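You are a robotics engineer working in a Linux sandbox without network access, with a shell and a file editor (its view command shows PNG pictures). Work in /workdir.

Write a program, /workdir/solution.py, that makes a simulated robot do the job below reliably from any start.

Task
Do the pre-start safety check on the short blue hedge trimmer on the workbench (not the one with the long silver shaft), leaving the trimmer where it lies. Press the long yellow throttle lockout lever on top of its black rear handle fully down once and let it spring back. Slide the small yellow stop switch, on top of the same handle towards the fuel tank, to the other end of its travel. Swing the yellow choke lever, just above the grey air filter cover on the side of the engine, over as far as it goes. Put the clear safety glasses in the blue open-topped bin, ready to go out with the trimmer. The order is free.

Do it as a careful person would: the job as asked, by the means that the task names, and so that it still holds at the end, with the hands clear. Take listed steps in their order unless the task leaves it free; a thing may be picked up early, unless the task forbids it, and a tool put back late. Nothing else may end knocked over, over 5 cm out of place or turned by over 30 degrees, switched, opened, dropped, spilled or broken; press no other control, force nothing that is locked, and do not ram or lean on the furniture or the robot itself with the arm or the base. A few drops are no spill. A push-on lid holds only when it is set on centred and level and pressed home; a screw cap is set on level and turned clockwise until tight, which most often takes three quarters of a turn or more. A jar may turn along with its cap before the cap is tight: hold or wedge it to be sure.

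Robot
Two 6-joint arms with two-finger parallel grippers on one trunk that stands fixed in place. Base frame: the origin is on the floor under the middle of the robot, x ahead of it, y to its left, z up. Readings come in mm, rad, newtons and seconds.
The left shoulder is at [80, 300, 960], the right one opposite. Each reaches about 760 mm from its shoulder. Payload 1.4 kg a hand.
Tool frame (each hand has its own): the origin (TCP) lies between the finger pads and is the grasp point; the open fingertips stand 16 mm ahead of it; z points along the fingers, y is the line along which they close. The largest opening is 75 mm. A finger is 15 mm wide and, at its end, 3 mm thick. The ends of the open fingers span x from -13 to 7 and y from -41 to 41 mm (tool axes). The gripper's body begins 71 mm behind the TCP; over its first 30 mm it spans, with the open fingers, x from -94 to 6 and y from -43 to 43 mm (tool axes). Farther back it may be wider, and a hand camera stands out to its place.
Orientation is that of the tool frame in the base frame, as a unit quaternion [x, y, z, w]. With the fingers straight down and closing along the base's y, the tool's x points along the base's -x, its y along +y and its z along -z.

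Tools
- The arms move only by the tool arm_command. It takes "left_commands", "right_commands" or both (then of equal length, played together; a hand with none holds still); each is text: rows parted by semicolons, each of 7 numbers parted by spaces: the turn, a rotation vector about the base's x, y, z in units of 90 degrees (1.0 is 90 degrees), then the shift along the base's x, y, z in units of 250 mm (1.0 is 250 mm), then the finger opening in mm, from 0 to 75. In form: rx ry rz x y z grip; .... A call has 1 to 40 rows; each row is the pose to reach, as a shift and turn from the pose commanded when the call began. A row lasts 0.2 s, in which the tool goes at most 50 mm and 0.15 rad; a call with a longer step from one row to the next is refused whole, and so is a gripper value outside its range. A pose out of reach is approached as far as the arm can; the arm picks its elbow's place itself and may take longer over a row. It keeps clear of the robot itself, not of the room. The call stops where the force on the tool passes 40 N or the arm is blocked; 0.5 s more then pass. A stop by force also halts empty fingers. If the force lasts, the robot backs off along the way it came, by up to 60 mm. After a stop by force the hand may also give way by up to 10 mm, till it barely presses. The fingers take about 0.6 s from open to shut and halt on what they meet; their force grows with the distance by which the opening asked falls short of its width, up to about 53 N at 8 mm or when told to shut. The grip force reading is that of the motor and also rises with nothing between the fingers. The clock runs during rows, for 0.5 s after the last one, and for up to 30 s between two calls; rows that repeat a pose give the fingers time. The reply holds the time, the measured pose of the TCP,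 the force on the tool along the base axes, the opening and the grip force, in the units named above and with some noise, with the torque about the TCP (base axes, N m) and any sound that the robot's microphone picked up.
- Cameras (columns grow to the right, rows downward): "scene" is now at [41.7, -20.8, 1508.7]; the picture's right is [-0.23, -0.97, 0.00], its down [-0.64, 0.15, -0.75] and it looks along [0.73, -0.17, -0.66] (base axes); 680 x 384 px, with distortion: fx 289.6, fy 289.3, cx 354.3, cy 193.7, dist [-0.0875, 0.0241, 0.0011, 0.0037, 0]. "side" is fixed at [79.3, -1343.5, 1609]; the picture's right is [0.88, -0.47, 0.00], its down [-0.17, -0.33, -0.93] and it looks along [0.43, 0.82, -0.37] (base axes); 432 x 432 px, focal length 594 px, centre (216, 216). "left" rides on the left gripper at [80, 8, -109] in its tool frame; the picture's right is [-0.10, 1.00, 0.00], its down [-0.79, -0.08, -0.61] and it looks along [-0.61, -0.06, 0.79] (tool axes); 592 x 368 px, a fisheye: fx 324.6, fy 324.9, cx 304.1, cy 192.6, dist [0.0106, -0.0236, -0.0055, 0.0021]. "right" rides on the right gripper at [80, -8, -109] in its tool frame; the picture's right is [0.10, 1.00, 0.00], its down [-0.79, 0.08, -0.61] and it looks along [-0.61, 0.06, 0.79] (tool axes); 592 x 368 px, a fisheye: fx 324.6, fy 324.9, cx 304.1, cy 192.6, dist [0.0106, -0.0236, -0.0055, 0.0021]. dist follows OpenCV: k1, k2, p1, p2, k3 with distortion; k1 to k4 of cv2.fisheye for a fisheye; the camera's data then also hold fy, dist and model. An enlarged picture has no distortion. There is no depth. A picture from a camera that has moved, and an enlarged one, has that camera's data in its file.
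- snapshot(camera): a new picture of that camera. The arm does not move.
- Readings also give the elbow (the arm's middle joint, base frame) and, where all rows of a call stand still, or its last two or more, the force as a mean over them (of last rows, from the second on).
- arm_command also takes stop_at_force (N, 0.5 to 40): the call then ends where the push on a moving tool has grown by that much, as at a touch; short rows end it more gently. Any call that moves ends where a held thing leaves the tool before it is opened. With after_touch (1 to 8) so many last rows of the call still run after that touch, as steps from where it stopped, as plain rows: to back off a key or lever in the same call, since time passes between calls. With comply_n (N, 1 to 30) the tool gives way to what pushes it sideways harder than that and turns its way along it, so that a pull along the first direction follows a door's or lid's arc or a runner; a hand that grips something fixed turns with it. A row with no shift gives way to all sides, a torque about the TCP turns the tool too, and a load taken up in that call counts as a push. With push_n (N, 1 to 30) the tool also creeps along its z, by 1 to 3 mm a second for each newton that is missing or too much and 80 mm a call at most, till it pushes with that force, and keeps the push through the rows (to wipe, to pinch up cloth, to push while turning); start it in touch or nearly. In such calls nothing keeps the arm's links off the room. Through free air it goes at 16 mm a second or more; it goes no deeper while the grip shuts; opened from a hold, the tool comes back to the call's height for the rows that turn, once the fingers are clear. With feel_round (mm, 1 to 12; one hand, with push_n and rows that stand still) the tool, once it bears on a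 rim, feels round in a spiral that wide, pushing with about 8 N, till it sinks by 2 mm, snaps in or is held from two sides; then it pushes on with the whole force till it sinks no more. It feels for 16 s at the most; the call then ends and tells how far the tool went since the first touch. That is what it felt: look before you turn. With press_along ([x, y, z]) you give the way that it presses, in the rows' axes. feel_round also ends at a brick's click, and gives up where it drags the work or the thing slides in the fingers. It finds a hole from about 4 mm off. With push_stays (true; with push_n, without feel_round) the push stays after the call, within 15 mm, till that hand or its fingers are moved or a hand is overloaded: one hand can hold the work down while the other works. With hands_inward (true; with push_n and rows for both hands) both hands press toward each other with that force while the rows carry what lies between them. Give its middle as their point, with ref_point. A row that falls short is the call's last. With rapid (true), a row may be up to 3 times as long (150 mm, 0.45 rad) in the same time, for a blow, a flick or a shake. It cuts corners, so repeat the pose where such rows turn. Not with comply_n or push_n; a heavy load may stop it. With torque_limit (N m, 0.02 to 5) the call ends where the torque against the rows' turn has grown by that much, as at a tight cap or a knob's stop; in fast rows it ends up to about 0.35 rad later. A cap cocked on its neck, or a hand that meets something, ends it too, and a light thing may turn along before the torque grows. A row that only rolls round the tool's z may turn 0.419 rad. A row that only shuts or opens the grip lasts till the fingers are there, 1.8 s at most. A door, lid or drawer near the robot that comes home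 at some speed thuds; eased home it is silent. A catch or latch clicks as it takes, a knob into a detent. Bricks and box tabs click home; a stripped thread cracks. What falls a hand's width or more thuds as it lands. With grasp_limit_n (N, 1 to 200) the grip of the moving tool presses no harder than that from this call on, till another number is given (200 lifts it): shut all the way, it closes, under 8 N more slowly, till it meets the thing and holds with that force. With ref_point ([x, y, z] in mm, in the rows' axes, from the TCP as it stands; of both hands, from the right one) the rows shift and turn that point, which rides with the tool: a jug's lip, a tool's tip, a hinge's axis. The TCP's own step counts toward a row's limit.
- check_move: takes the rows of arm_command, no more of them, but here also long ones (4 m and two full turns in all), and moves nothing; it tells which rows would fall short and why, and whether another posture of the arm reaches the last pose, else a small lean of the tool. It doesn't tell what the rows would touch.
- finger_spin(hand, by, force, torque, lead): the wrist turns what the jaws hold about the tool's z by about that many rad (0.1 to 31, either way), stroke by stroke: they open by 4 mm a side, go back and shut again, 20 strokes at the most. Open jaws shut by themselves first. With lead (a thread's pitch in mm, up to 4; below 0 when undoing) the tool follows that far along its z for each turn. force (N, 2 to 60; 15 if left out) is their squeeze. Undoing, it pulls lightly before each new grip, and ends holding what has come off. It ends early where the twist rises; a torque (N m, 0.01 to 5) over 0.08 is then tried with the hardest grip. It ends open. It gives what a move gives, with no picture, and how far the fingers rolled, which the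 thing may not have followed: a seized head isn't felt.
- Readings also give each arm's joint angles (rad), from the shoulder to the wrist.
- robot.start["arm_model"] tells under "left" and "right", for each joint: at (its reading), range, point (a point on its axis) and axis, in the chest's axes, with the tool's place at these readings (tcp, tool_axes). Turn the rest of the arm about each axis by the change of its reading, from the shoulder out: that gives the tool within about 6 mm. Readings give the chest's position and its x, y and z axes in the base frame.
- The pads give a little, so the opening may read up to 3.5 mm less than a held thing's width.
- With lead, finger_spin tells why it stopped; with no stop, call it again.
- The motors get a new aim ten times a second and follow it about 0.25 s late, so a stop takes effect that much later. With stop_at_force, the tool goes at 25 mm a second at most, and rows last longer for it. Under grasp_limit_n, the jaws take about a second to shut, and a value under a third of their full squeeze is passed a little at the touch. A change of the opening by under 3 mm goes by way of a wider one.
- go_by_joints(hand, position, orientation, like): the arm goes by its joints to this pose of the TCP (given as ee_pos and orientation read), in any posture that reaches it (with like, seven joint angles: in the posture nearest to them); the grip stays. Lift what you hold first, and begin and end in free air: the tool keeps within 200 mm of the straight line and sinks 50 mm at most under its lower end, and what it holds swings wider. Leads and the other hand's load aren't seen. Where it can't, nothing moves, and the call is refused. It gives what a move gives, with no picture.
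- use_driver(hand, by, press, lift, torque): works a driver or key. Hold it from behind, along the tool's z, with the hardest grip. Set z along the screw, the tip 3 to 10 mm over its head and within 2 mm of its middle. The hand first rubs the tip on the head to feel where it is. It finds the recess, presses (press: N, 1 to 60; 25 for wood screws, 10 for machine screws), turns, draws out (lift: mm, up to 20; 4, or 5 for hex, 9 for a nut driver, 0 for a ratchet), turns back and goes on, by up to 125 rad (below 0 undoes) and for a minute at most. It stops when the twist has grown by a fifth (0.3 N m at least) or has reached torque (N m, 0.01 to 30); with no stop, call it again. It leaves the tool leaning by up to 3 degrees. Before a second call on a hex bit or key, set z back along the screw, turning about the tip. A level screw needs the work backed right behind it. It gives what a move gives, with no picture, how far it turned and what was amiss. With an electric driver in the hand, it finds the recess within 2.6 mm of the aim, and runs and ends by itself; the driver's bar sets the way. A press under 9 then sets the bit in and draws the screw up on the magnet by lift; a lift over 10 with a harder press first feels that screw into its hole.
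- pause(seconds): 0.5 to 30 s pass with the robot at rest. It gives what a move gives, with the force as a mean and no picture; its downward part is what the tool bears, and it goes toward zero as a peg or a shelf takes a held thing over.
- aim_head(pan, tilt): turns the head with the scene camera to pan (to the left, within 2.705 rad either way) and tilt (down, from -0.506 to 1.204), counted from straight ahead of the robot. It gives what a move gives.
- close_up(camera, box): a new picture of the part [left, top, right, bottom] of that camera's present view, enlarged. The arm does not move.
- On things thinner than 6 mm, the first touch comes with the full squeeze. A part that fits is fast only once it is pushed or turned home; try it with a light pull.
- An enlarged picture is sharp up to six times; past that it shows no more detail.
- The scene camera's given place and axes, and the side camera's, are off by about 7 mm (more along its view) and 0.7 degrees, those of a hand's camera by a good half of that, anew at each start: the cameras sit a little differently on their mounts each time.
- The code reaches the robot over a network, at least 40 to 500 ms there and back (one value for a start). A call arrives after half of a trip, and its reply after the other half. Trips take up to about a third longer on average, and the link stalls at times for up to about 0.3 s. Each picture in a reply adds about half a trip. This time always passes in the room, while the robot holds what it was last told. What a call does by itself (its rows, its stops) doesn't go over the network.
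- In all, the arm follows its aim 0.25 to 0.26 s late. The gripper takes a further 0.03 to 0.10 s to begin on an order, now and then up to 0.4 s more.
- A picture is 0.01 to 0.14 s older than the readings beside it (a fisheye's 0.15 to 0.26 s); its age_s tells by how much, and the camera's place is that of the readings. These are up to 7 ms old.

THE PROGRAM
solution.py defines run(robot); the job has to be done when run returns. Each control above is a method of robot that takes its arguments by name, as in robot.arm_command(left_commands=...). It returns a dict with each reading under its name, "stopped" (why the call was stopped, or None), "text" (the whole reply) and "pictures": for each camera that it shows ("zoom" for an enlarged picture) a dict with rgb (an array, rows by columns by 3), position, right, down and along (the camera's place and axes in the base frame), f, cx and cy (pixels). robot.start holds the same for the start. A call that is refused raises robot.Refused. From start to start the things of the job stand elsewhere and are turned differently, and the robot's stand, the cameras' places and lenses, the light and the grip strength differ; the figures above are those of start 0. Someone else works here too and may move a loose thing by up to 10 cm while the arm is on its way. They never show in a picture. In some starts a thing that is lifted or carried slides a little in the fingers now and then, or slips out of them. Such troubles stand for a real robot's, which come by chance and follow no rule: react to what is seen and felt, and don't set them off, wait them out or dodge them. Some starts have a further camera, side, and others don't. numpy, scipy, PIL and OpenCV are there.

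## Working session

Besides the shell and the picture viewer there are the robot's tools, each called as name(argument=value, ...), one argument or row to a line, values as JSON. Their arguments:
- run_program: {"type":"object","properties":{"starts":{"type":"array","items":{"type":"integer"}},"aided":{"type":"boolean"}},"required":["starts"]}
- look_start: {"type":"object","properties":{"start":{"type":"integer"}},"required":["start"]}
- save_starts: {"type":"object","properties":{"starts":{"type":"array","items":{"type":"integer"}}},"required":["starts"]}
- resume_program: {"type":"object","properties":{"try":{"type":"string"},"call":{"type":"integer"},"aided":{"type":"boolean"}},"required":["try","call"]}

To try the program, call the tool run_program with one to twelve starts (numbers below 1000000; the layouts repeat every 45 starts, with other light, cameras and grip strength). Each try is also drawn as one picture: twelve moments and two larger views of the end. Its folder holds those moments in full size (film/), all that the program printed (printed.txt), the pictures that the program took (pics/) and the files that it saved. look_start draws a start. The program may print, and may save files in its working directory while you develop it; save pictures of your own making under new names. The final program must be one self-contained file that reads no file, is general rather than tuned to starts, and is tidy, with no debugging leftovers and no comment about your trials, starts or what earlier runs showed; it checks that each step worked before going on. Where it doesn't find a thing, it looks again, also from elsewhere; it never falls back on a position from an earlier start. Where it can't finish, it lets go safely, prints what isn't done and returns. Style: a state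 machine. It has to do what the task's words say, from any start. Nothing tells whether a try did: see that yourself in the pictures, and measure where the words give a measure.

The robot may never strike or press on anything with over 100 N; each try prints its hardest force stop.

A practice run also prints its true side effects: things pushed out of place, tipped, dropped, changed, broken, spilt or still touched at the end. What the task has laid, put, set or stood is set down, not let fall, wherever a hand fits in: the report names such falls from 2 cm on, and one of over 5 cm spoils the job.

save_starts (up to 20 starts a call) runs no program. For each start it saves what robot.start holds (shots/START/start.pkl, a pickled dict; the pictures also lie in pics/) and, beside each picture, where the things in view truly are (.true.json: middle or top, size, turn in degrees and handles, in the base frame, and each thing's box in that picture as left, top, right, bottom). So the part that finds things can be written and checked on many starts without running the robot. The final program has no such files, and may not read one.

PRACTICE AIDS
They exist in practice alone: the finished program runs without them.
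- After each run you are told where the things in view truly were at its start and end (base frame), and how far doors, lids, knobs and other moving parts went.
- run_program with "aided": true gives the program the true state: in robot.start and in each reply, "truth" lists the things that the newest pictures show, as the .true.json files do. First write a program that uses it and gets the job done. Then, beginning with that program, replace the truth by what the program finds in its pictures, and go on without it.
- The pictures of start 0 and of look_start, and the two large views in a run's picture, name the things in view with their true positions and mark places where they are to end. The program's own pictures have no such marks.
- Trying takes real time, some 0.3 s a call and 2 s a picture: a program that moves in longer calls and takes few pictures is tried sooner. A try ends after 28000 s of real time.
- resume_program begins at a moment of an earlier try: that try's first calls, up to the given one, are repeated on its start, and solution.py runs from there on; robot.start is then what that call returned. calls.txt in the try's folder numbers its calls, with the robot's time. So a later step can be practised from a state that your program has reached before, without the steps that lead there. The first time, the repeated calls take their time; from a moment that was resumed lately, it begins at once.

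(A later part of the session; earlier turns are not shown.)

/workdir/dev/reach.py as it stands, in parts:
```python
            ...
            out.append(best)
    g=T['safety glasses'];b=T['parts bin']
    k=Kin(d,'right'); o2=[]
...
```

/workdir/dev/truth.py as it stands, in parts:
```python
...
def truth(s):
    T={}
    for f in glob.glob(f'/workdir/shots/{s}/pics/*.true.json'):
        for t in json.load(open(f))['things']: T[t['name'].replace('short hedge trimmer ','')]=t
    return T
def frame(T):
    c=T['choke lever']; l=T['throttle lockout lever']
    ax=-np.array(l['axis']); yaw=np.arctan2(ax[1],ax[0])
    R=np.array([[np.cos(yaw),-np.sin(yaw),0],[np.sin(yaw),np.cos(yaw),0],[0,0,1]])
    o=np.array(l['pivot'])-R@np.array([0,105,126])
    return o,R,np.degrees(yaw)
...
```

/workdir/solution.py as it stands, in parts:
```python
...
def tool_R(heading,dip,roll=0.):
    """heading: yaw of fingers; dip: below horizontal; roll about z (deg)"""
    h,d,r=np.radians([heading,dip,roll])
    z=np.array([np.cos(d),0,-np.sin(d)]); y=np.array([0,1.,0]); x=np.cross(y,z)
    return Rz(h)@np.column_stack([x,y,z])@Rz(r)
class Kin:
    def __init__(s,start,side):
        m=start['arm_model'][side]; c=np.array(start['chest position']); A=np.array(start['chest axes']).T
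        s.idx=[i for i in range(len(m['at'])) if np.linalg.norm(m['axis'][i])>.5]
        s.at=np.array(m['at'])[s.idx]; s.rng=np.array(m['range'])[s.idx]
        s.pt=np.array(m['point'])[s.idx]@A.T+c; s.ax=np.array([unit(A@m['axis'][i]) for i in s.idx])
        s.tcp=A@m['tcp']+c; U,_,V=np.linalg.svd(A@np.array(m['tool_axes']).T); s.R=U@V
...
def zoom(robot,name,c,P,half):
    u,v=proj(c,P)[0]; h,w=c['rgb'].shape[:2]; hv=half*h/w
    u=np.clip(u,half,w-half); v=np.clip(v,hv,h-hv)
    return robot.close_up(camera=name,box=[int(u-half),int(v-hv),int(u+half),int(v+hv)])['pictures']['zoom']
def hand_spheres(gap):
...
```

View /workdir/dev/v.png

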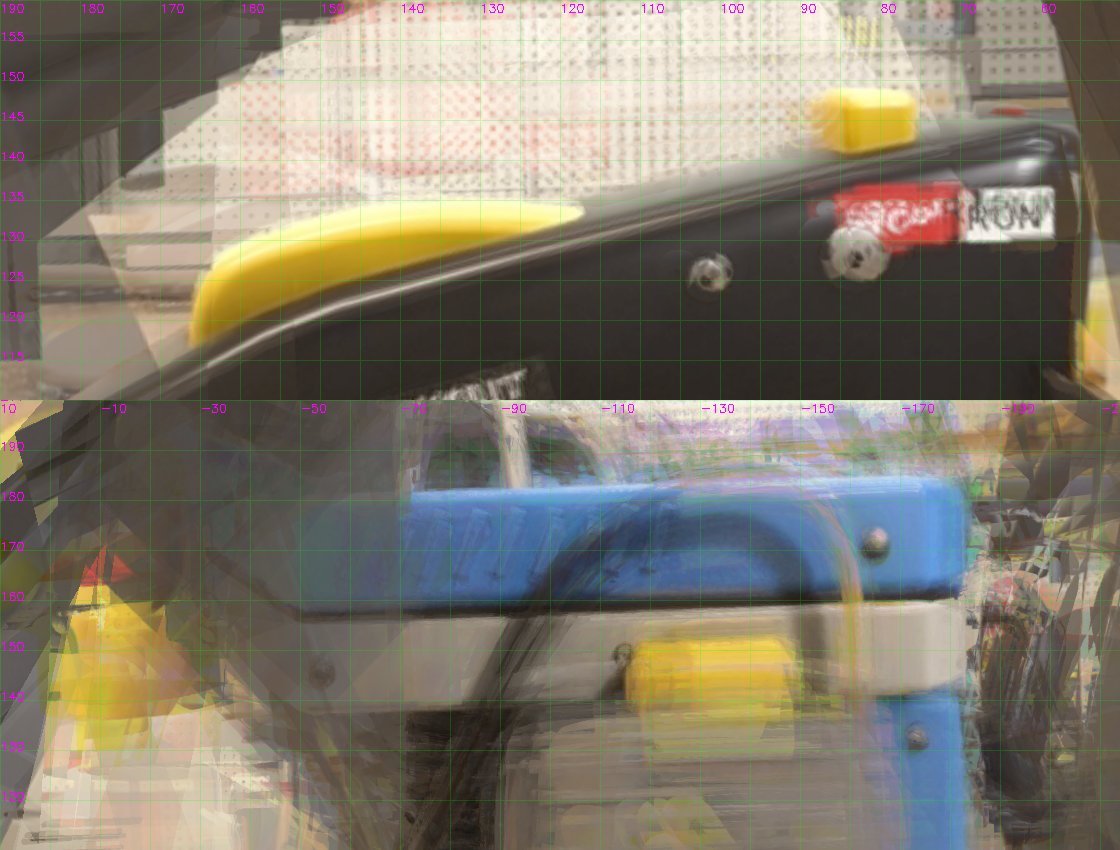

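```bash
mkdir -p /workdir/dev/src; cd /workdir/dev/src; cat > 10_geom.py <<'E'
import itertools

import cv2
import numpy as np
from scipy.optimize import least_squares
from scipy.spatial.transform import Rotation

UP = np.array([0.0, 0.0, 1.0])
BENCH_Z = 920.0


class Trouble(Exception):
    """A step could not be carried out."""


# ---------------------------------------------------------------- geometry

def vec(*values):
    return np.array(values, float)


def norm(v):
    return np.linalg.norm(v, axis=-1)


def unit(v):
    return v / np.maximum(norm(v), 1e-9)[..., None]


def rotation(rotvec):
    return cv2.Rodrigues(np.asarray(rotvec, float))[0]


def rotvec_of(matrix):
    return Rotation.from_matrix(matrix).as_rotvec()


def turn(axis, degrees):
    return rotation(np.eye(3)["xyz".index(axis)] * np.radians(degrees))


def orthonormal(matrix):
    u, _, vt = np.linalg.svd(np.asarray(matrix, float))
    return u @ vt


def bearing(v):
    return np.degrees(np.arctan2(v[1], v[0]))


def tool_axes(heading, dip, roll=0.0):
    """Fingers pointing along `heading`, `dip` below level; at roll 0 the camera hangs below."""
    return turn("z", heading) @ turn("y", 90 + dip) @ turn("z", roll)


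class Pose:
    """A rigid placement; calling it takes points from its own frame to the outer one."""

    def __init__(self, axes, origin):
        self.R = np.asarray(axes, float)
        self.p = np.asarray(origin, float)

    def __call__(self, points):
        return np.asarray(points, float) @ self.R.T + self.p

    def __matmul__(self, other):
        return Pose(self.R @ other.R, self(other.p))

    def local(self, points):
        return (np.asarray(points, float) - self.p) @ self.R

    def inverse(self):
        return Pose(self.R.T, -self.p @ self.R)

    def shifted(self, shift):
        return Pose(self.R, self.p + shift)

    def turned(self, matrix, about):
        return Pose(matrix @ self.R, about + matrix @ (self.p - about))

    @property
    def yaw(self):
        return bearing(self.R[:, 0])


def box_corners(centre, half, tilt=0.0):
    signs = np.array(list(itertools.product((-1, 1), repeat=3)))
    return signs * half @ turn("x", tilt).T + centre


def box_distance(points, boxes):
    """Signed distance from each point to the nearest of the boxes [x0, x1, y0, y1, z0, z1]."""
    out = np.maximum(boxes[:, 0::2] - points[..., None, :], points[..., None, :] - boxes[:, 1::2])
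    return (norm(np.maximum(out, 0)) + np.minimum(out.max(-1), 0)).min(-1)


def behind_boxes(eye, points, boxes):
    """Which of the points the boxes hide from the eye."""
    ray = (points - eye)[:, None, :] + 1e-9
    a, b = (boxes[:, 0::2] - eye) / ray, (boxes[:, 1::2] - eye) / ray
    enter, leave = np.minimum(a, b).max(-1), np.maximum(a, b).min(-1)
    return ((enter < leave) & (enter > 0) & (enter < 1)).any(-1)


# ---------------------------------------------------------------- pictures

class View:
    """A picture together with the camera that took it."""

    def __init__(self, picture):
        self.rgb = np.asarray(picture["rgb"], np.float32)
        self.size = np.array(self.rgb.shape[1::-1])
        self.eye = np.array(picture["position"], float)
        self.axes = orthonormal([picture["right"], picture["down"], picture["along"]])
        self.focal = vec(picture["f"], picture.get("fy", picture["f"]))
        self.centre = vec(picture["cx"], picture["cy"])
        self.fisheye = picture.get("model") == "fisheye"
        self.dist = np.array(picture.get("dist", np.zeros(5)), float)
        self.blind = np.zeros(self.rgb.shape[:2], np.uint8)

    def project(self, points):
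        x, y, z = np.moveaxis((np.asarray(points, float) - self.eye) @ self.axes.T, -1, 0)
        if self.fisheye:
            r = np.hypot(x, y) + 1e-9
            angle = np.arctan2(r, z)
            scale = angle * np.polyval([*self.dist[3::-1], 1], np.minimum(angle, 1.3) ** 2) / r
            u, v = x * scale, y * scale
        else:
            k1, k2, p1, p2, k3 = self.dist
            x, y = (np.clip(c / np.maximum(z, 1e-3), -3, 3) for c in (x, y))
            r2 = x * x + y * y
            radial = np.polyval([k3, k2, k1, 1], np.minimum(r2, 3))
            u = x * radial + 2 * p1 * x * y + p2 * (r2 + 2 * x * x)
            v = y * radial + p1 * (r2 + 2 * y * y) + 2 * p2 * x * y
        return np.stack([u, v], -1) * self.focal + self.centre

    def rays(self, pixels):
        flat = ((np.asarray(pixels, float) - self.centre) / self.focal).reshape(-1, 1, 2)
        undistort = cv2.fisheye.undistortPoints if self.fisheye else cv2.undistortPoints
        flat = undistort(flat, np.eye(3), self.dist).reshape(-1, 2)
        return unit(np.c_[flat, np.ones(len(flat))] @ self.axes)

    def on_level(self, pixels, z):
        """Where the rays through the pixels meet the level plane at height z."""
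        rays = self.rays(pixels)
        return self.eye + rays * ((z - self.eye[2]) / np.minimum(rays[:, 2], -1e-3))[:, None]

    def pixels_per_mm(self, points):
        offset = np.asarray(points, float) - self.eye
        return self.focal[0] / (norm(offset) if self.fisheye else np.abs(offset @ self.axes[2]))

    def shows(self, pixels, margin=2):
        inside = ((pixels >= margin) & (pixels <= self.size - 1 - margin)).all(-1)
        return inside & (sample(self.blind, pixels, cv2.INTER_NEAREST) == 0)


def sample(image, pixels, how=cv2.INTER_LINEAR):
    """The image's values at an array of pixel positions; zero outside it."""
    shape, count = pixels.shape[:-1], pixels[..., 0].size
    grid = np.zeros(((count // 1000 + 1) * 1000, 2), np.float32)
    grid[:count] = pixels.reshape(-1, 2)
    values = cv2.remap(image, grid.reshape(-1, 1000, 2), None, how)
    return values.reshape(-1, *image.shape[2:])[:count].reshape(*shape, *image.shape[2:])


def ramp(values, low, high):
    return np.clip((values - low) / (high - low), 0, 1).astype(np.float32)


def blur(image, sigma):
    return cv2.GaussianBlur(image, (0, 0), sigma)


def yellowness(rgb):
    r, g, b = np.moveaxis(rgb, -1, 0)
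    return ramp((np.minimum(r, g) - b) / (g + 12), 0.42, 0.6) * ramp(g / (r + 5), 0.5, 0.6)


def blueness(rgb):
    r, _, b = np.moveaxis(rgb, -1, 0)
    return ramp((b - r) / (b + 15), 0.12, 0.3)


def darkness(rgb):
    value = rgb.max(-1)
    return ramp(value / np.percentile(value, 80), 0.4, 0.22)


def peak_of(scores):
    """The (column, row) of the highest score, to a fraction of a cell, or None at the border."""
    row, col = np.unravel_index(scores.argmax(), scores.shape)
    if not (0 < row < scores.shape[0] - 1 and 0 < col < scores.shape[1] - 1):
        return None
    lines = scores[row, col - 1:col + 2], scores[row - 1:row + 2, col]
    return vec(col, row) + [0.5 * (a - c) / min(a - 2 * b + c, -1e-9) for a, b, c in lines]
E
cat > 30_arm.py <<'E'


# ---------------------------------------------------------------- arms

TIP = vec(6.0, 0.0, 16.0)    # the lower corner of the shut fingertips, in the tool frame


def hand_spheres(gap):
    """The hand as spheres [x, y, z, radius] in the tool frame."""
    finger = [(13, [1], 3), (0, [3, -9], 3), (-15, [2, -12, -24], 6),
              (-35, [-3, -25, -45], 11), (-58, [-8, -35, -60, -80], 15)]
    spheres = [[x, side * (gap / 2 + half), z, half + 1]
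               for z, xs, half in finger for x in xs for side in (-1, 1)]
    spheres += [[x, y, -86, 20] for x in (-78, -44, -10) for y in (-32, 0, 32)]
    spheres += [[-44, 0, z, 36] for z in (-120, -150, -180, -215, -245)]
    spheres += [[80, 0, -112, 26], [45, 0, -118, 14], [15, 0, -118, 14]]
    return np.array(spheres, float)


class Chain:
    """The kinematics of one arm."""

    def __init__(self, start, side):
        model = start["arm_model"][side]
        chest = Pose(np.transpose(start["chest axes"]), start["chest position"])
        self.joints = np.flatnonzero(norm(np.array(model["axis"])) > 0.5)
        self.rest = np.array(model["at"])[self.joints]
        self.limits = np.array(model["range"])[self.joints] + [0.05, -0.05]
        self.points = chest(model["point"])[self.joints]
        self.axes = unit(np.array(model["axis"])[self.joints] @ chest.R.T)
        self.tool = chest @ Pose(orthonormal(np.transpose(model["tool_axes"])), model["tcp"])
        self.base = self.points[0]

    def forward(self, q):
        """The tool's pose, and a point on and the direction of each joint's axis."""
        moved, points, axes = Pose(np.eye(3), np.zeros(3)), [], []
        for point, axis, angle in zip(self.points, self.axes, q - self.rest):
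            points.append(moved(point))
            axes.append(moved.R @ axis)
            moved = moved.turned(rotation(axes[-1] * angle), points[-1])
        return moved @ self.tool, np.array(points), np.array(axes)

    def solve(self, goal, q=None):
        """Joint angles that put the tool at the goal, or None."""
        q = self.rest if q is None else q
        for _ in range(30):
            tool, points, axes = self.forward(q)
            error = np.r_[goal.p - tool.p, 200 * cv2.Rodrigues(goal.R @ tool.R.T)[0].ravel()]
            if np.abs(error).max() < 0.3:
                return q
            jacobian = np.vstack([np.cross(axes, tool.p - points).T, 200 * axes.T])
            step = np.linalg.solve(jacobian.T @ jacobian + 60 * np.eye(6), jacobian.T @ error)
            q = np.clip(q + step * min(1, 0.5 / np.abs(step).max()), *self.limits.T)
        return None


def between(a, b, share):
    return Pose(rotation(rotvec_of(b.R @ a.R.T) * share) @ a.R, a.p + (b.p - a.p) * share)


def rows_needed(a, b, step):
    return max(norm(b.p - a.p) / step, norm(rotvec_of(b.R @ a.R.T)) / min(0.13, step / 150))


class Arm:
    """One arm with its gripper and camera; poses are given as the readings give them."""

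    def __init__(self, robot, side):
        self.robot, self.side = robot, side
        self.chain = Chain(robot.start, side)
        self.read(robot.start)
        self.grip = float(np.clip(self.gap, 0, 75))

    def read(self, reply):
        own = {key[len(self.side) + 1:]: value for key, value in reply.items()
               if key.startswith(self.side + "_")}
        self.pose = Pose(Rotation.from_quat(own["orientation"]).as_matrix(), own["ee_pos"])
        self.q = np.array(own["joint angles"])[self.chain.joints]
        self.force = np.array(own["wrist_force"], float)
        self.gap = own["finger_gap"]

    def play(self, poses, grip=None, **options):
        """Runs the poses as rows. Returns why the arm was stopped, or None."""
        self.grip = self.grip if grip is None else grip
        origin = self.pose
        for first in range(0, len(poses), 40):
            part = poses[first:first + 40]
            rows = [np.r_[rotvec_of(pose.R @ origin.R.T) / (np.pi / 2), (pose.p - origin.p) / 250,
                          self.grip] for pose in part]
            text = "; ".join(" ".join(f"{value:.5f}" for value in row) for row in rows)
            reply = self.robot.arm_command(**{self.side + "_commands": text}, **options)
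            self.read(reply)
            self.reply = reply  #DEV
            if "out of reach" in reply["text"]: print([l for l in reply["text"].split("\n") if "out of reach" in l])  #DEV
            if reply["stopped"]:
                return reply["stopped"]
            origin = part[-1]
        return None

    def move(self, *goals, step=35, hold=0, **options):
        """Straight through the goals, at most `step` mm a row."""
        poses = [self.pose]
        for goal in goals:
            start = poses[-1]
            count = max(1, int(np.ceil(rows_needed(start, goal, step))))
            poses += [between(start, goal, (i + 1) / count) for i in range(count)]
        return self.play(poses[1:] + poses[-1:] * hold, **options)

    def swing(self, *postures, **options):
        """Through the joint postures, evenly by the joints."""
        poses, q = [], self.q
        for goal in postures:
            coarse = [self.chain.forward(q + (goal - q) * share)[0] for share in np.linspace(0, 1, 9)]
            count = max(1, int(np.ceil(8 * max(rows_needed(a, b, 40)
                                               for a, b in zip(coarse, coarse[1:])))))
            poses += [self.chain.forward(q + (goal - q) * (i + 1) / count)[0] for i in range(count)]
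            q = goal
        return self.play(poses, **options)

    def look(self):
        """A picture from the hand's camera, with the part that the hand covers marked blind."""
        view = View(self.robot.snapshot(camera=self.side)["pictures"][self.side])
        mask_hand(view, self.pose, self.gap)
        return view


def mask_hand(view, tool, gap):
    finger = vec([7, 0, 16], [-5, 0, 16], [7, 3, 16], [7, 11, -15], [7, 0, -50], [7, 30, -50],
                 [-75, 0, -50], [-75, 30, -50])
    parts = [(finger + [0, gap / 2, 0]) * [1, side, 1] for side in (-1, 1)]
    parts.append(box_corners([-44, 0, -62], [52, 34 + gap / 2, 12]))
    for corners in parts:
        hull = cv2.convexHull(view.project(tool(corners)).round().astype(np.int32))
        cv2.fillConvexPoly(view.blind, hull, 1)
        cv2.polylines(view.blind, [hull], True, 1, 12)
E
cat > ../build.sh <<'E'
#!/bin/bash
# usage: build.sh [experiment.py]  (keeps #DEV lines)   |   build.sh final
cd /workdir/dev
if [ "$1" = final ]; then cat src/*.py | grep -v '#DEV' > ../solution.py
else cat src/*.py $1 > ../solution.py; fi
cat src/*.py > sol.py
python3 -m py_compile ../solution.py
E
chmod +x ../build.sh
cat > ../e5.py <<'E'


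import pickle
def truth_frame(things):
    T={t['name'].replace('short hedge trimmer ',''):t for t in things}
    l=T['throttle lockout lever']; R=turn('z',bearing(-np.array(l['axis'])))
    return Pose(R,np.array(l['pivot'])-R@[0,105,126]),T
def zoom(robot,name,view,P,half):
    u,v=view.project(P); w,h=view.size; hv=half*h/w
    u=np.clip(u,half,w-half); v=np.clip(v,hv,h-hv)
    return robot.close_up(camera=name,box=[int(u-half),int(v-hv),int(u+half),int(v+hv)])['pictures']['zoom']
def park_pose(arm,az):
    return Pose(tool_axes(az,55),np.r_[(arm.chain.base+turn('z',az)@[250,0,0])[:2],1150])
def at_tip(R,tip): return Pose(R,tip-R@TIP)
def run(robot):
    tr=robot.start['truth']; print(type(tr), list(tr)[:4] if isinstance(tr,dict) else '')
    things=tr if isinstance(tr,list) else tr['things']
    F,T=truth_frame(things); S=[]
    A={s:Arm(robot,s) for s in('left','right')}
    for s,a in A.items():
        a.move(Pose(a.pose.R,np.r_[a.pose.p[:2]-[15,0],1025]))
        az=bearing(a.pose.p-a.chain.base); q1=a.chain.solve(park_pose(a,az),a.q); q2=a.chain.solve(park_pose(a,F.yaw+(75 if s=='left' else -85)),q1)
        print(a.swing(q1,q2),a.pose.p)
    def add(kind,pic,**k): S.append(dict(kind=kind,pic=pic,F=(F.R,F.p),**k))
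    pic=robot.snapshot(camera='scene')['pictures']['scene']; v=View(pic); add('scene',pic,T=T)
    k=v.pixels_per_mm(F.p)
    add('all',zoom(robot,'scene',v,F([0,-20,100]),300*k)); add('handle',zoom(robot,'scene',v,F([0,100,85]),160*k)); add('engine',zoom(robot,'scene',v,F([-50,-80,120]),160*k))
    add('glasses',zoom(robot,'scene',v,T['safety glasses']['centre'],160*k),T=T); add('bin',zoom(robot,'scene',v,T['parts bin']['centre'],260*k),T=T)
    a=A['left'] if abs(F.yaw)<20 else A['right']
    def best(tip,h,dips):
        for d in dips:
            g=at_tip(tool_axes(F.yaw+h,d),F(tip)); q=a.chain.solve(g)
            if q is not None: return g,q
    def shot(kind):
        pic=robot.snapshot(camera=a.side)['pictures'][a.side]; add(kind,pic,tool=(a.pose.R,a.pose.p),gap=a.gap,q=a.q,side=a.side)
    az=bearing(F([0,100,0])-a.chain.base)
    g=Pose(tool_axes(az,65),np.r_[(a.chain.base+turn('z',az)@[330,0,0])[:2],1150])
    a.swing(a.chain.solve(park_pose(a,az)),a.chain.solve(g),grip=75); shot('cal')
    add('calz',robot.close_up(camera=a.side,box=[184,120,424,220])['pictures']['zoom'],tool=(a.pose.R,a.pose.p),gap=a.gap,side=a.side)
    h=(az-F.yaw)/2
    g,q=best([0,150,165],h,range(30,4,-5)); a.swing(a.chain.solve(g.shifted(F.R@[-70,0,30]),q),grip=0); shot('h_far'); a.move(g); shot('h_near')
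    a.move(g.shifted(F.R@[-5,-50,5])); shot('h_near')
    a.move(g.shifted(F.R@[-120,-50,30]))
    for h0 in (-8,-15,-22,-30):
        b=best([-70,-131,146],h0,range(25,4,-5))
        if b: break
    if b:
        g,q=b; a.swing(a.chain.solve(g.shifted(F.R@[-90,10,25]),q),grip=42); shot('c_far'); a.move(g.shifted(F.R@[-25,3,15])); shot('c_near')
        b=best([-110,-110,160],-45,range(25,4,-5))
        if b: a.move(b[0]); shot('c_turn')
    pickle.dump(S,open('S.pkl','wb'))
E
cd ..; ./build.sh e5.py; python3 -c "
from sol import *; import lib0
print(tool_axes(20,30,40)-lib0.tool_R(20,30,40))"
```

```text
[[ 0. -0.  0.]
 [ 0. -0.  0.]
 [ 0.  0.  0.]]
```

run_program(
  starts=[2],
  aided=true,
)

```text
start 2: the program crashed; ended at 15 s after 10 calls; force stops 0; side effects: trimmer lockout was not taken as far as it goes; trimmer choke was not taken as far as it goes; picture: runs/010_start2/film.png
truly, at the start (base frame, mm): short hedge trimmer throttle lockout lever middle [690.0, 310.0, 1046.0], turned to -0.0 degrees (shut 0.0, open 9.0); short hedge trimmer stop switch middle [690.0, 251.0, 1065.0], slid to -0.0 (shut 0.0, open 11.0); short hedge trimmer choke lever middle [628.0, 39.0, 1065.0], turned to 0.0 degrees (shut 0.0, open 45.0); safety glasses middle [541.0, -123.0, 941.0], turned 93.0 degrees; parts bin middle [599.0, -405.0, 982.0], turned -40.0 degrees; safety glasses left temple middle [510.0, -130.0, 947.0], turned to -0.0 degrees (shut 0.0, open 88.0); safety glasses right temple middle [517.0, -120.0, 947.0], turned to -0.0 degrees (shut 0.0, open 88.0); short hedge trimmer throttle trigger middle [690.0, 272.0, 1012.0], turned to -0.0 degrees (shut 0.0, open 22.0); short hedge trimmer primer bulb middle [632.0, 98.0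, 995.0], slid to -0.0 (shut 0.0, open 6.0); short hedge trimmer filter cover knob middle [586.0, 45.0, 1023.0], turned to 0.0 degrees (shut 0.0, open 90.0); short hedge trimmer air filter cover middle [601.0, 45.0, 1024.0], turned to 0.0 degrees (shut 0.0, open 100.0); short hedge trimmer fuel cap middle [690.0, 170.0, 1062.0], turned -90.0 degrees; short hedge trimmer starter handle middle [645.0, 135.0, 1123.0], slid to -0.0 (shut 0.0, open 450.0); short hedge trimmer spark plug boot middle [655.0, -30.0, 1036.0], turned to -0.0 degrees (shut 0.0, open 38.0); short hedge trimmer middle [692.0, 126.0, 1024.0], turned -90.0 degrees
truly, at the end (base frame, mm): short hedge trimmer throttle lockout lever middle [690.0, 310.0, 1046.0], turned to -0.0 degrees (shut 0.0, open 9.0); short hedge trimmer stop switch middle [690.0, 251.0, 1065.0], slid to -0.0 (shut 0.0, open 11.0); short hedge trimmer choke lever middle [628.0, 39.0, 1065.0], turned to 0.0 degrees (shut 0.0, open 45.0); safety glasses middle [541.0, -123.0, 941.0], turned 93.0 degrees; parts bin middle [599.0, -405.0, 982.0], turned -40.0 degrees
truly, parts that move: short hedge trimmer throttle lockout lever turns from 0 (shut) to 9 (open) degrees: -0 at the start, -0 to -0 on the way, -0 at the end; short hedge trimmer stop switch slides from 0 (shut) to 11 (open) mm: -0 at the start, -0 to -0 on the way, -0 at the end; short hedge trimmer choke lever turns from 0 (shut) to 45 (open) degrees: 0 at the start, 0 to 0 on the way, 0 at the end; safety glasses left temple turns from 0 (shut) to 88 (open) degrees: -0 at the start, -0 to -0 on the way, -0 at the end; safety glasses right temple turns from 0 (shut) to 88 (open) degrees: -0 at the start, -0 to -0 on the way, -0 at the end; short hedge trimmer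 throttle trigger turns from 0 (shut) to 22 (open) degrees: -0 at the start, -0 to -0 on the way, -0 at the end; short hedge trimmer primer bulb slides from 0 (shut) to 6 (open) mm: -0 at the start, -0 to -0 on the way, -0 at the end; short hedge trimmer filter cover knob turns from 0 (shut) to 90 (open) degrees: 0 at the start, 0 to 0 on the way, 0 at the end
<class 'list'> 
['left hand out of reach, approached as far as the arm can: row 4 (row 4: joint 4 at its end (1 is at the shoulder); short by 10.0 mm and 0.0 rad)']
None [ 125.1  542.3 1155.7]
['right hand out of reach, approached as far as the arm can: row 5 (row 5: joint 4 at its end (1 is at the shoulder); short by 8.0 mm and 0.0 rad)']
None [  84.7 -549.1 1156.7]
Traceback (most recent call last):
  File "solution.py", line 368, in run
    a.swing(a.chain.solve(park_pose(a,az)),a.chain.solve(g),grip=75); shot('cal')
    ~~~~~~~^^^^^^^^^^^^^^^^^^^^^^^^^^^^^^^^^^^^^^^^^^^^^^^^^^^^^^^^^
  File "solution.py", line 308, in swing
    coarse = [self.chain.forward(q + (goal - q) * share)[0] for share in np.linspace(0, 1, 9)]
                                      ~~~~~^~~
TypeError: unsupported operand type(s) for -: 'NoneType' and 'float'
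```

```bash
cd /workdir/dev; cat > t.py <<'E'
from sol import *; import truth
from PIL import Image
class R: pass
rows=[]
for side in('left','right'):
    ims=[]
    for s in (0,3,9,14,20,33):
        r=R(); r.start=truth.start(s); a=Arm(r,side); v=View(r.start['pictures'][side])
        im=cv2.resize((255*(v.rgb/255)**.7).astype(np.uint8),None,fx=3,fy=3,interpolation=cv2.INTER_CUBIC)
        for sg in(-1,1):
            for P,c in [([6,37.5,16],(255,0,0)),([-4,37.5,16],(0,255,0)),([-16,37.5,0],(0,255,0)),([7,43,0],(0,0,255)),([7,48.5,-15],(0,0,255))]:
                u=v.project(a.pose(np.array(P)*[1,sg,1]))*3+1; cv2.circle(im,tuple(u.round().astype(int)),2,c,-1)
        ims.append(np.hstack([im[390:660,570:740],im[390:660,1110:1280]]))
    rows+=[np.hstack(ims[:4])]
Image.fromarray(np.vstack(rows)).save('v.png')
E
python3 t.py
python3 - <<'E'
s=open('/workdir/dev/e5.py').read()
s=s.replace("""    g=Pose(tool_axes(az,65),np.r_[(a.chain.base+turn('z',az)@[330,0,0])[:2],1150])
    a.swing(a.chain.solve(park_pose(a,az)),a.chain.solve(g),grip=75); shot('cal')""","""    shot('cal'); add('calz',robot.close_up(camera=a.side,box=[184,120,424,220])['pictures']['zoom'],tool=(a.pose.R,a.pose.p),gap=a.gap,side=a.side)
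    a.swing(a.chain.solve(park_pose(a,az)),grip=75); shot('cal')""")
open('/workdir/dev/e5.py','w').write(s)
E
./build.sh e5.py
```

```text
(no output)
```

View /workdir/dev/v.png

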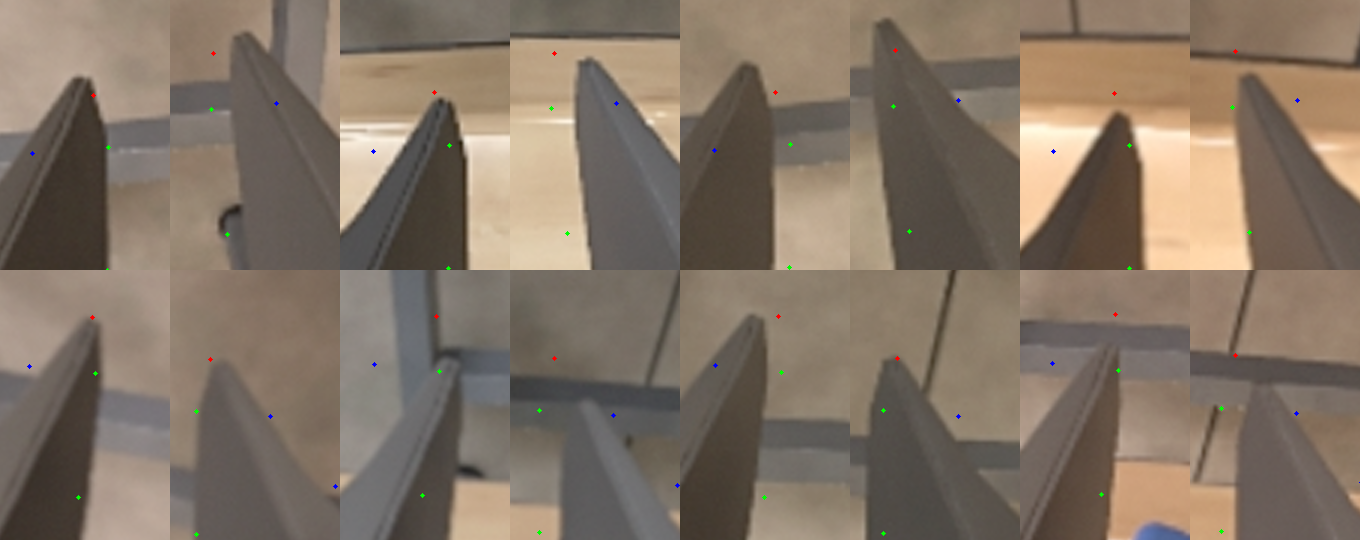

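```bash
cd /workdir/dev; python3 - <<'E'
s=open('/workdir/dev/e5.py').read()
s=s.replace("""    shot('cal'); add('calz',robot.close_up(camera=a.side,box=[184,120,424,220])['pictures']['zoom'],tool=(a.pose.R,a.pose.p),gap=a.gap,side=a.side)
    a.swing(a.chain.solve(park_pose(a,az)),grip=75); shot('cal')""","""    tip=F([-260,100,110]); az2=bearing(tip-a.chain.base); qc=a.chain.solve(at_tip(tool_axes(F.yaw,75),tip))
    a.swing(a.chain.solve(park_pose(a,az2)),qc,grip=75); shot('cal')""")
s=s.replace("    h=(az-F.yaw)/2","    h=(az-F.yaw)/2; a.swing(a.chain.solve(park_pose(a,az2)))")
s=s.replace("1025]","1010]").replace("print(type(tr), list(tr)[:4] if isinstance(tr,dict) else '')","").replace("print(a.swing(q1,q2),a.pose.p)","a.swing(q1,q2)")
open('/workdir/dev/e5.py','w').write(s)
E
./build.sh e5.py
```

```text
(no output)
```

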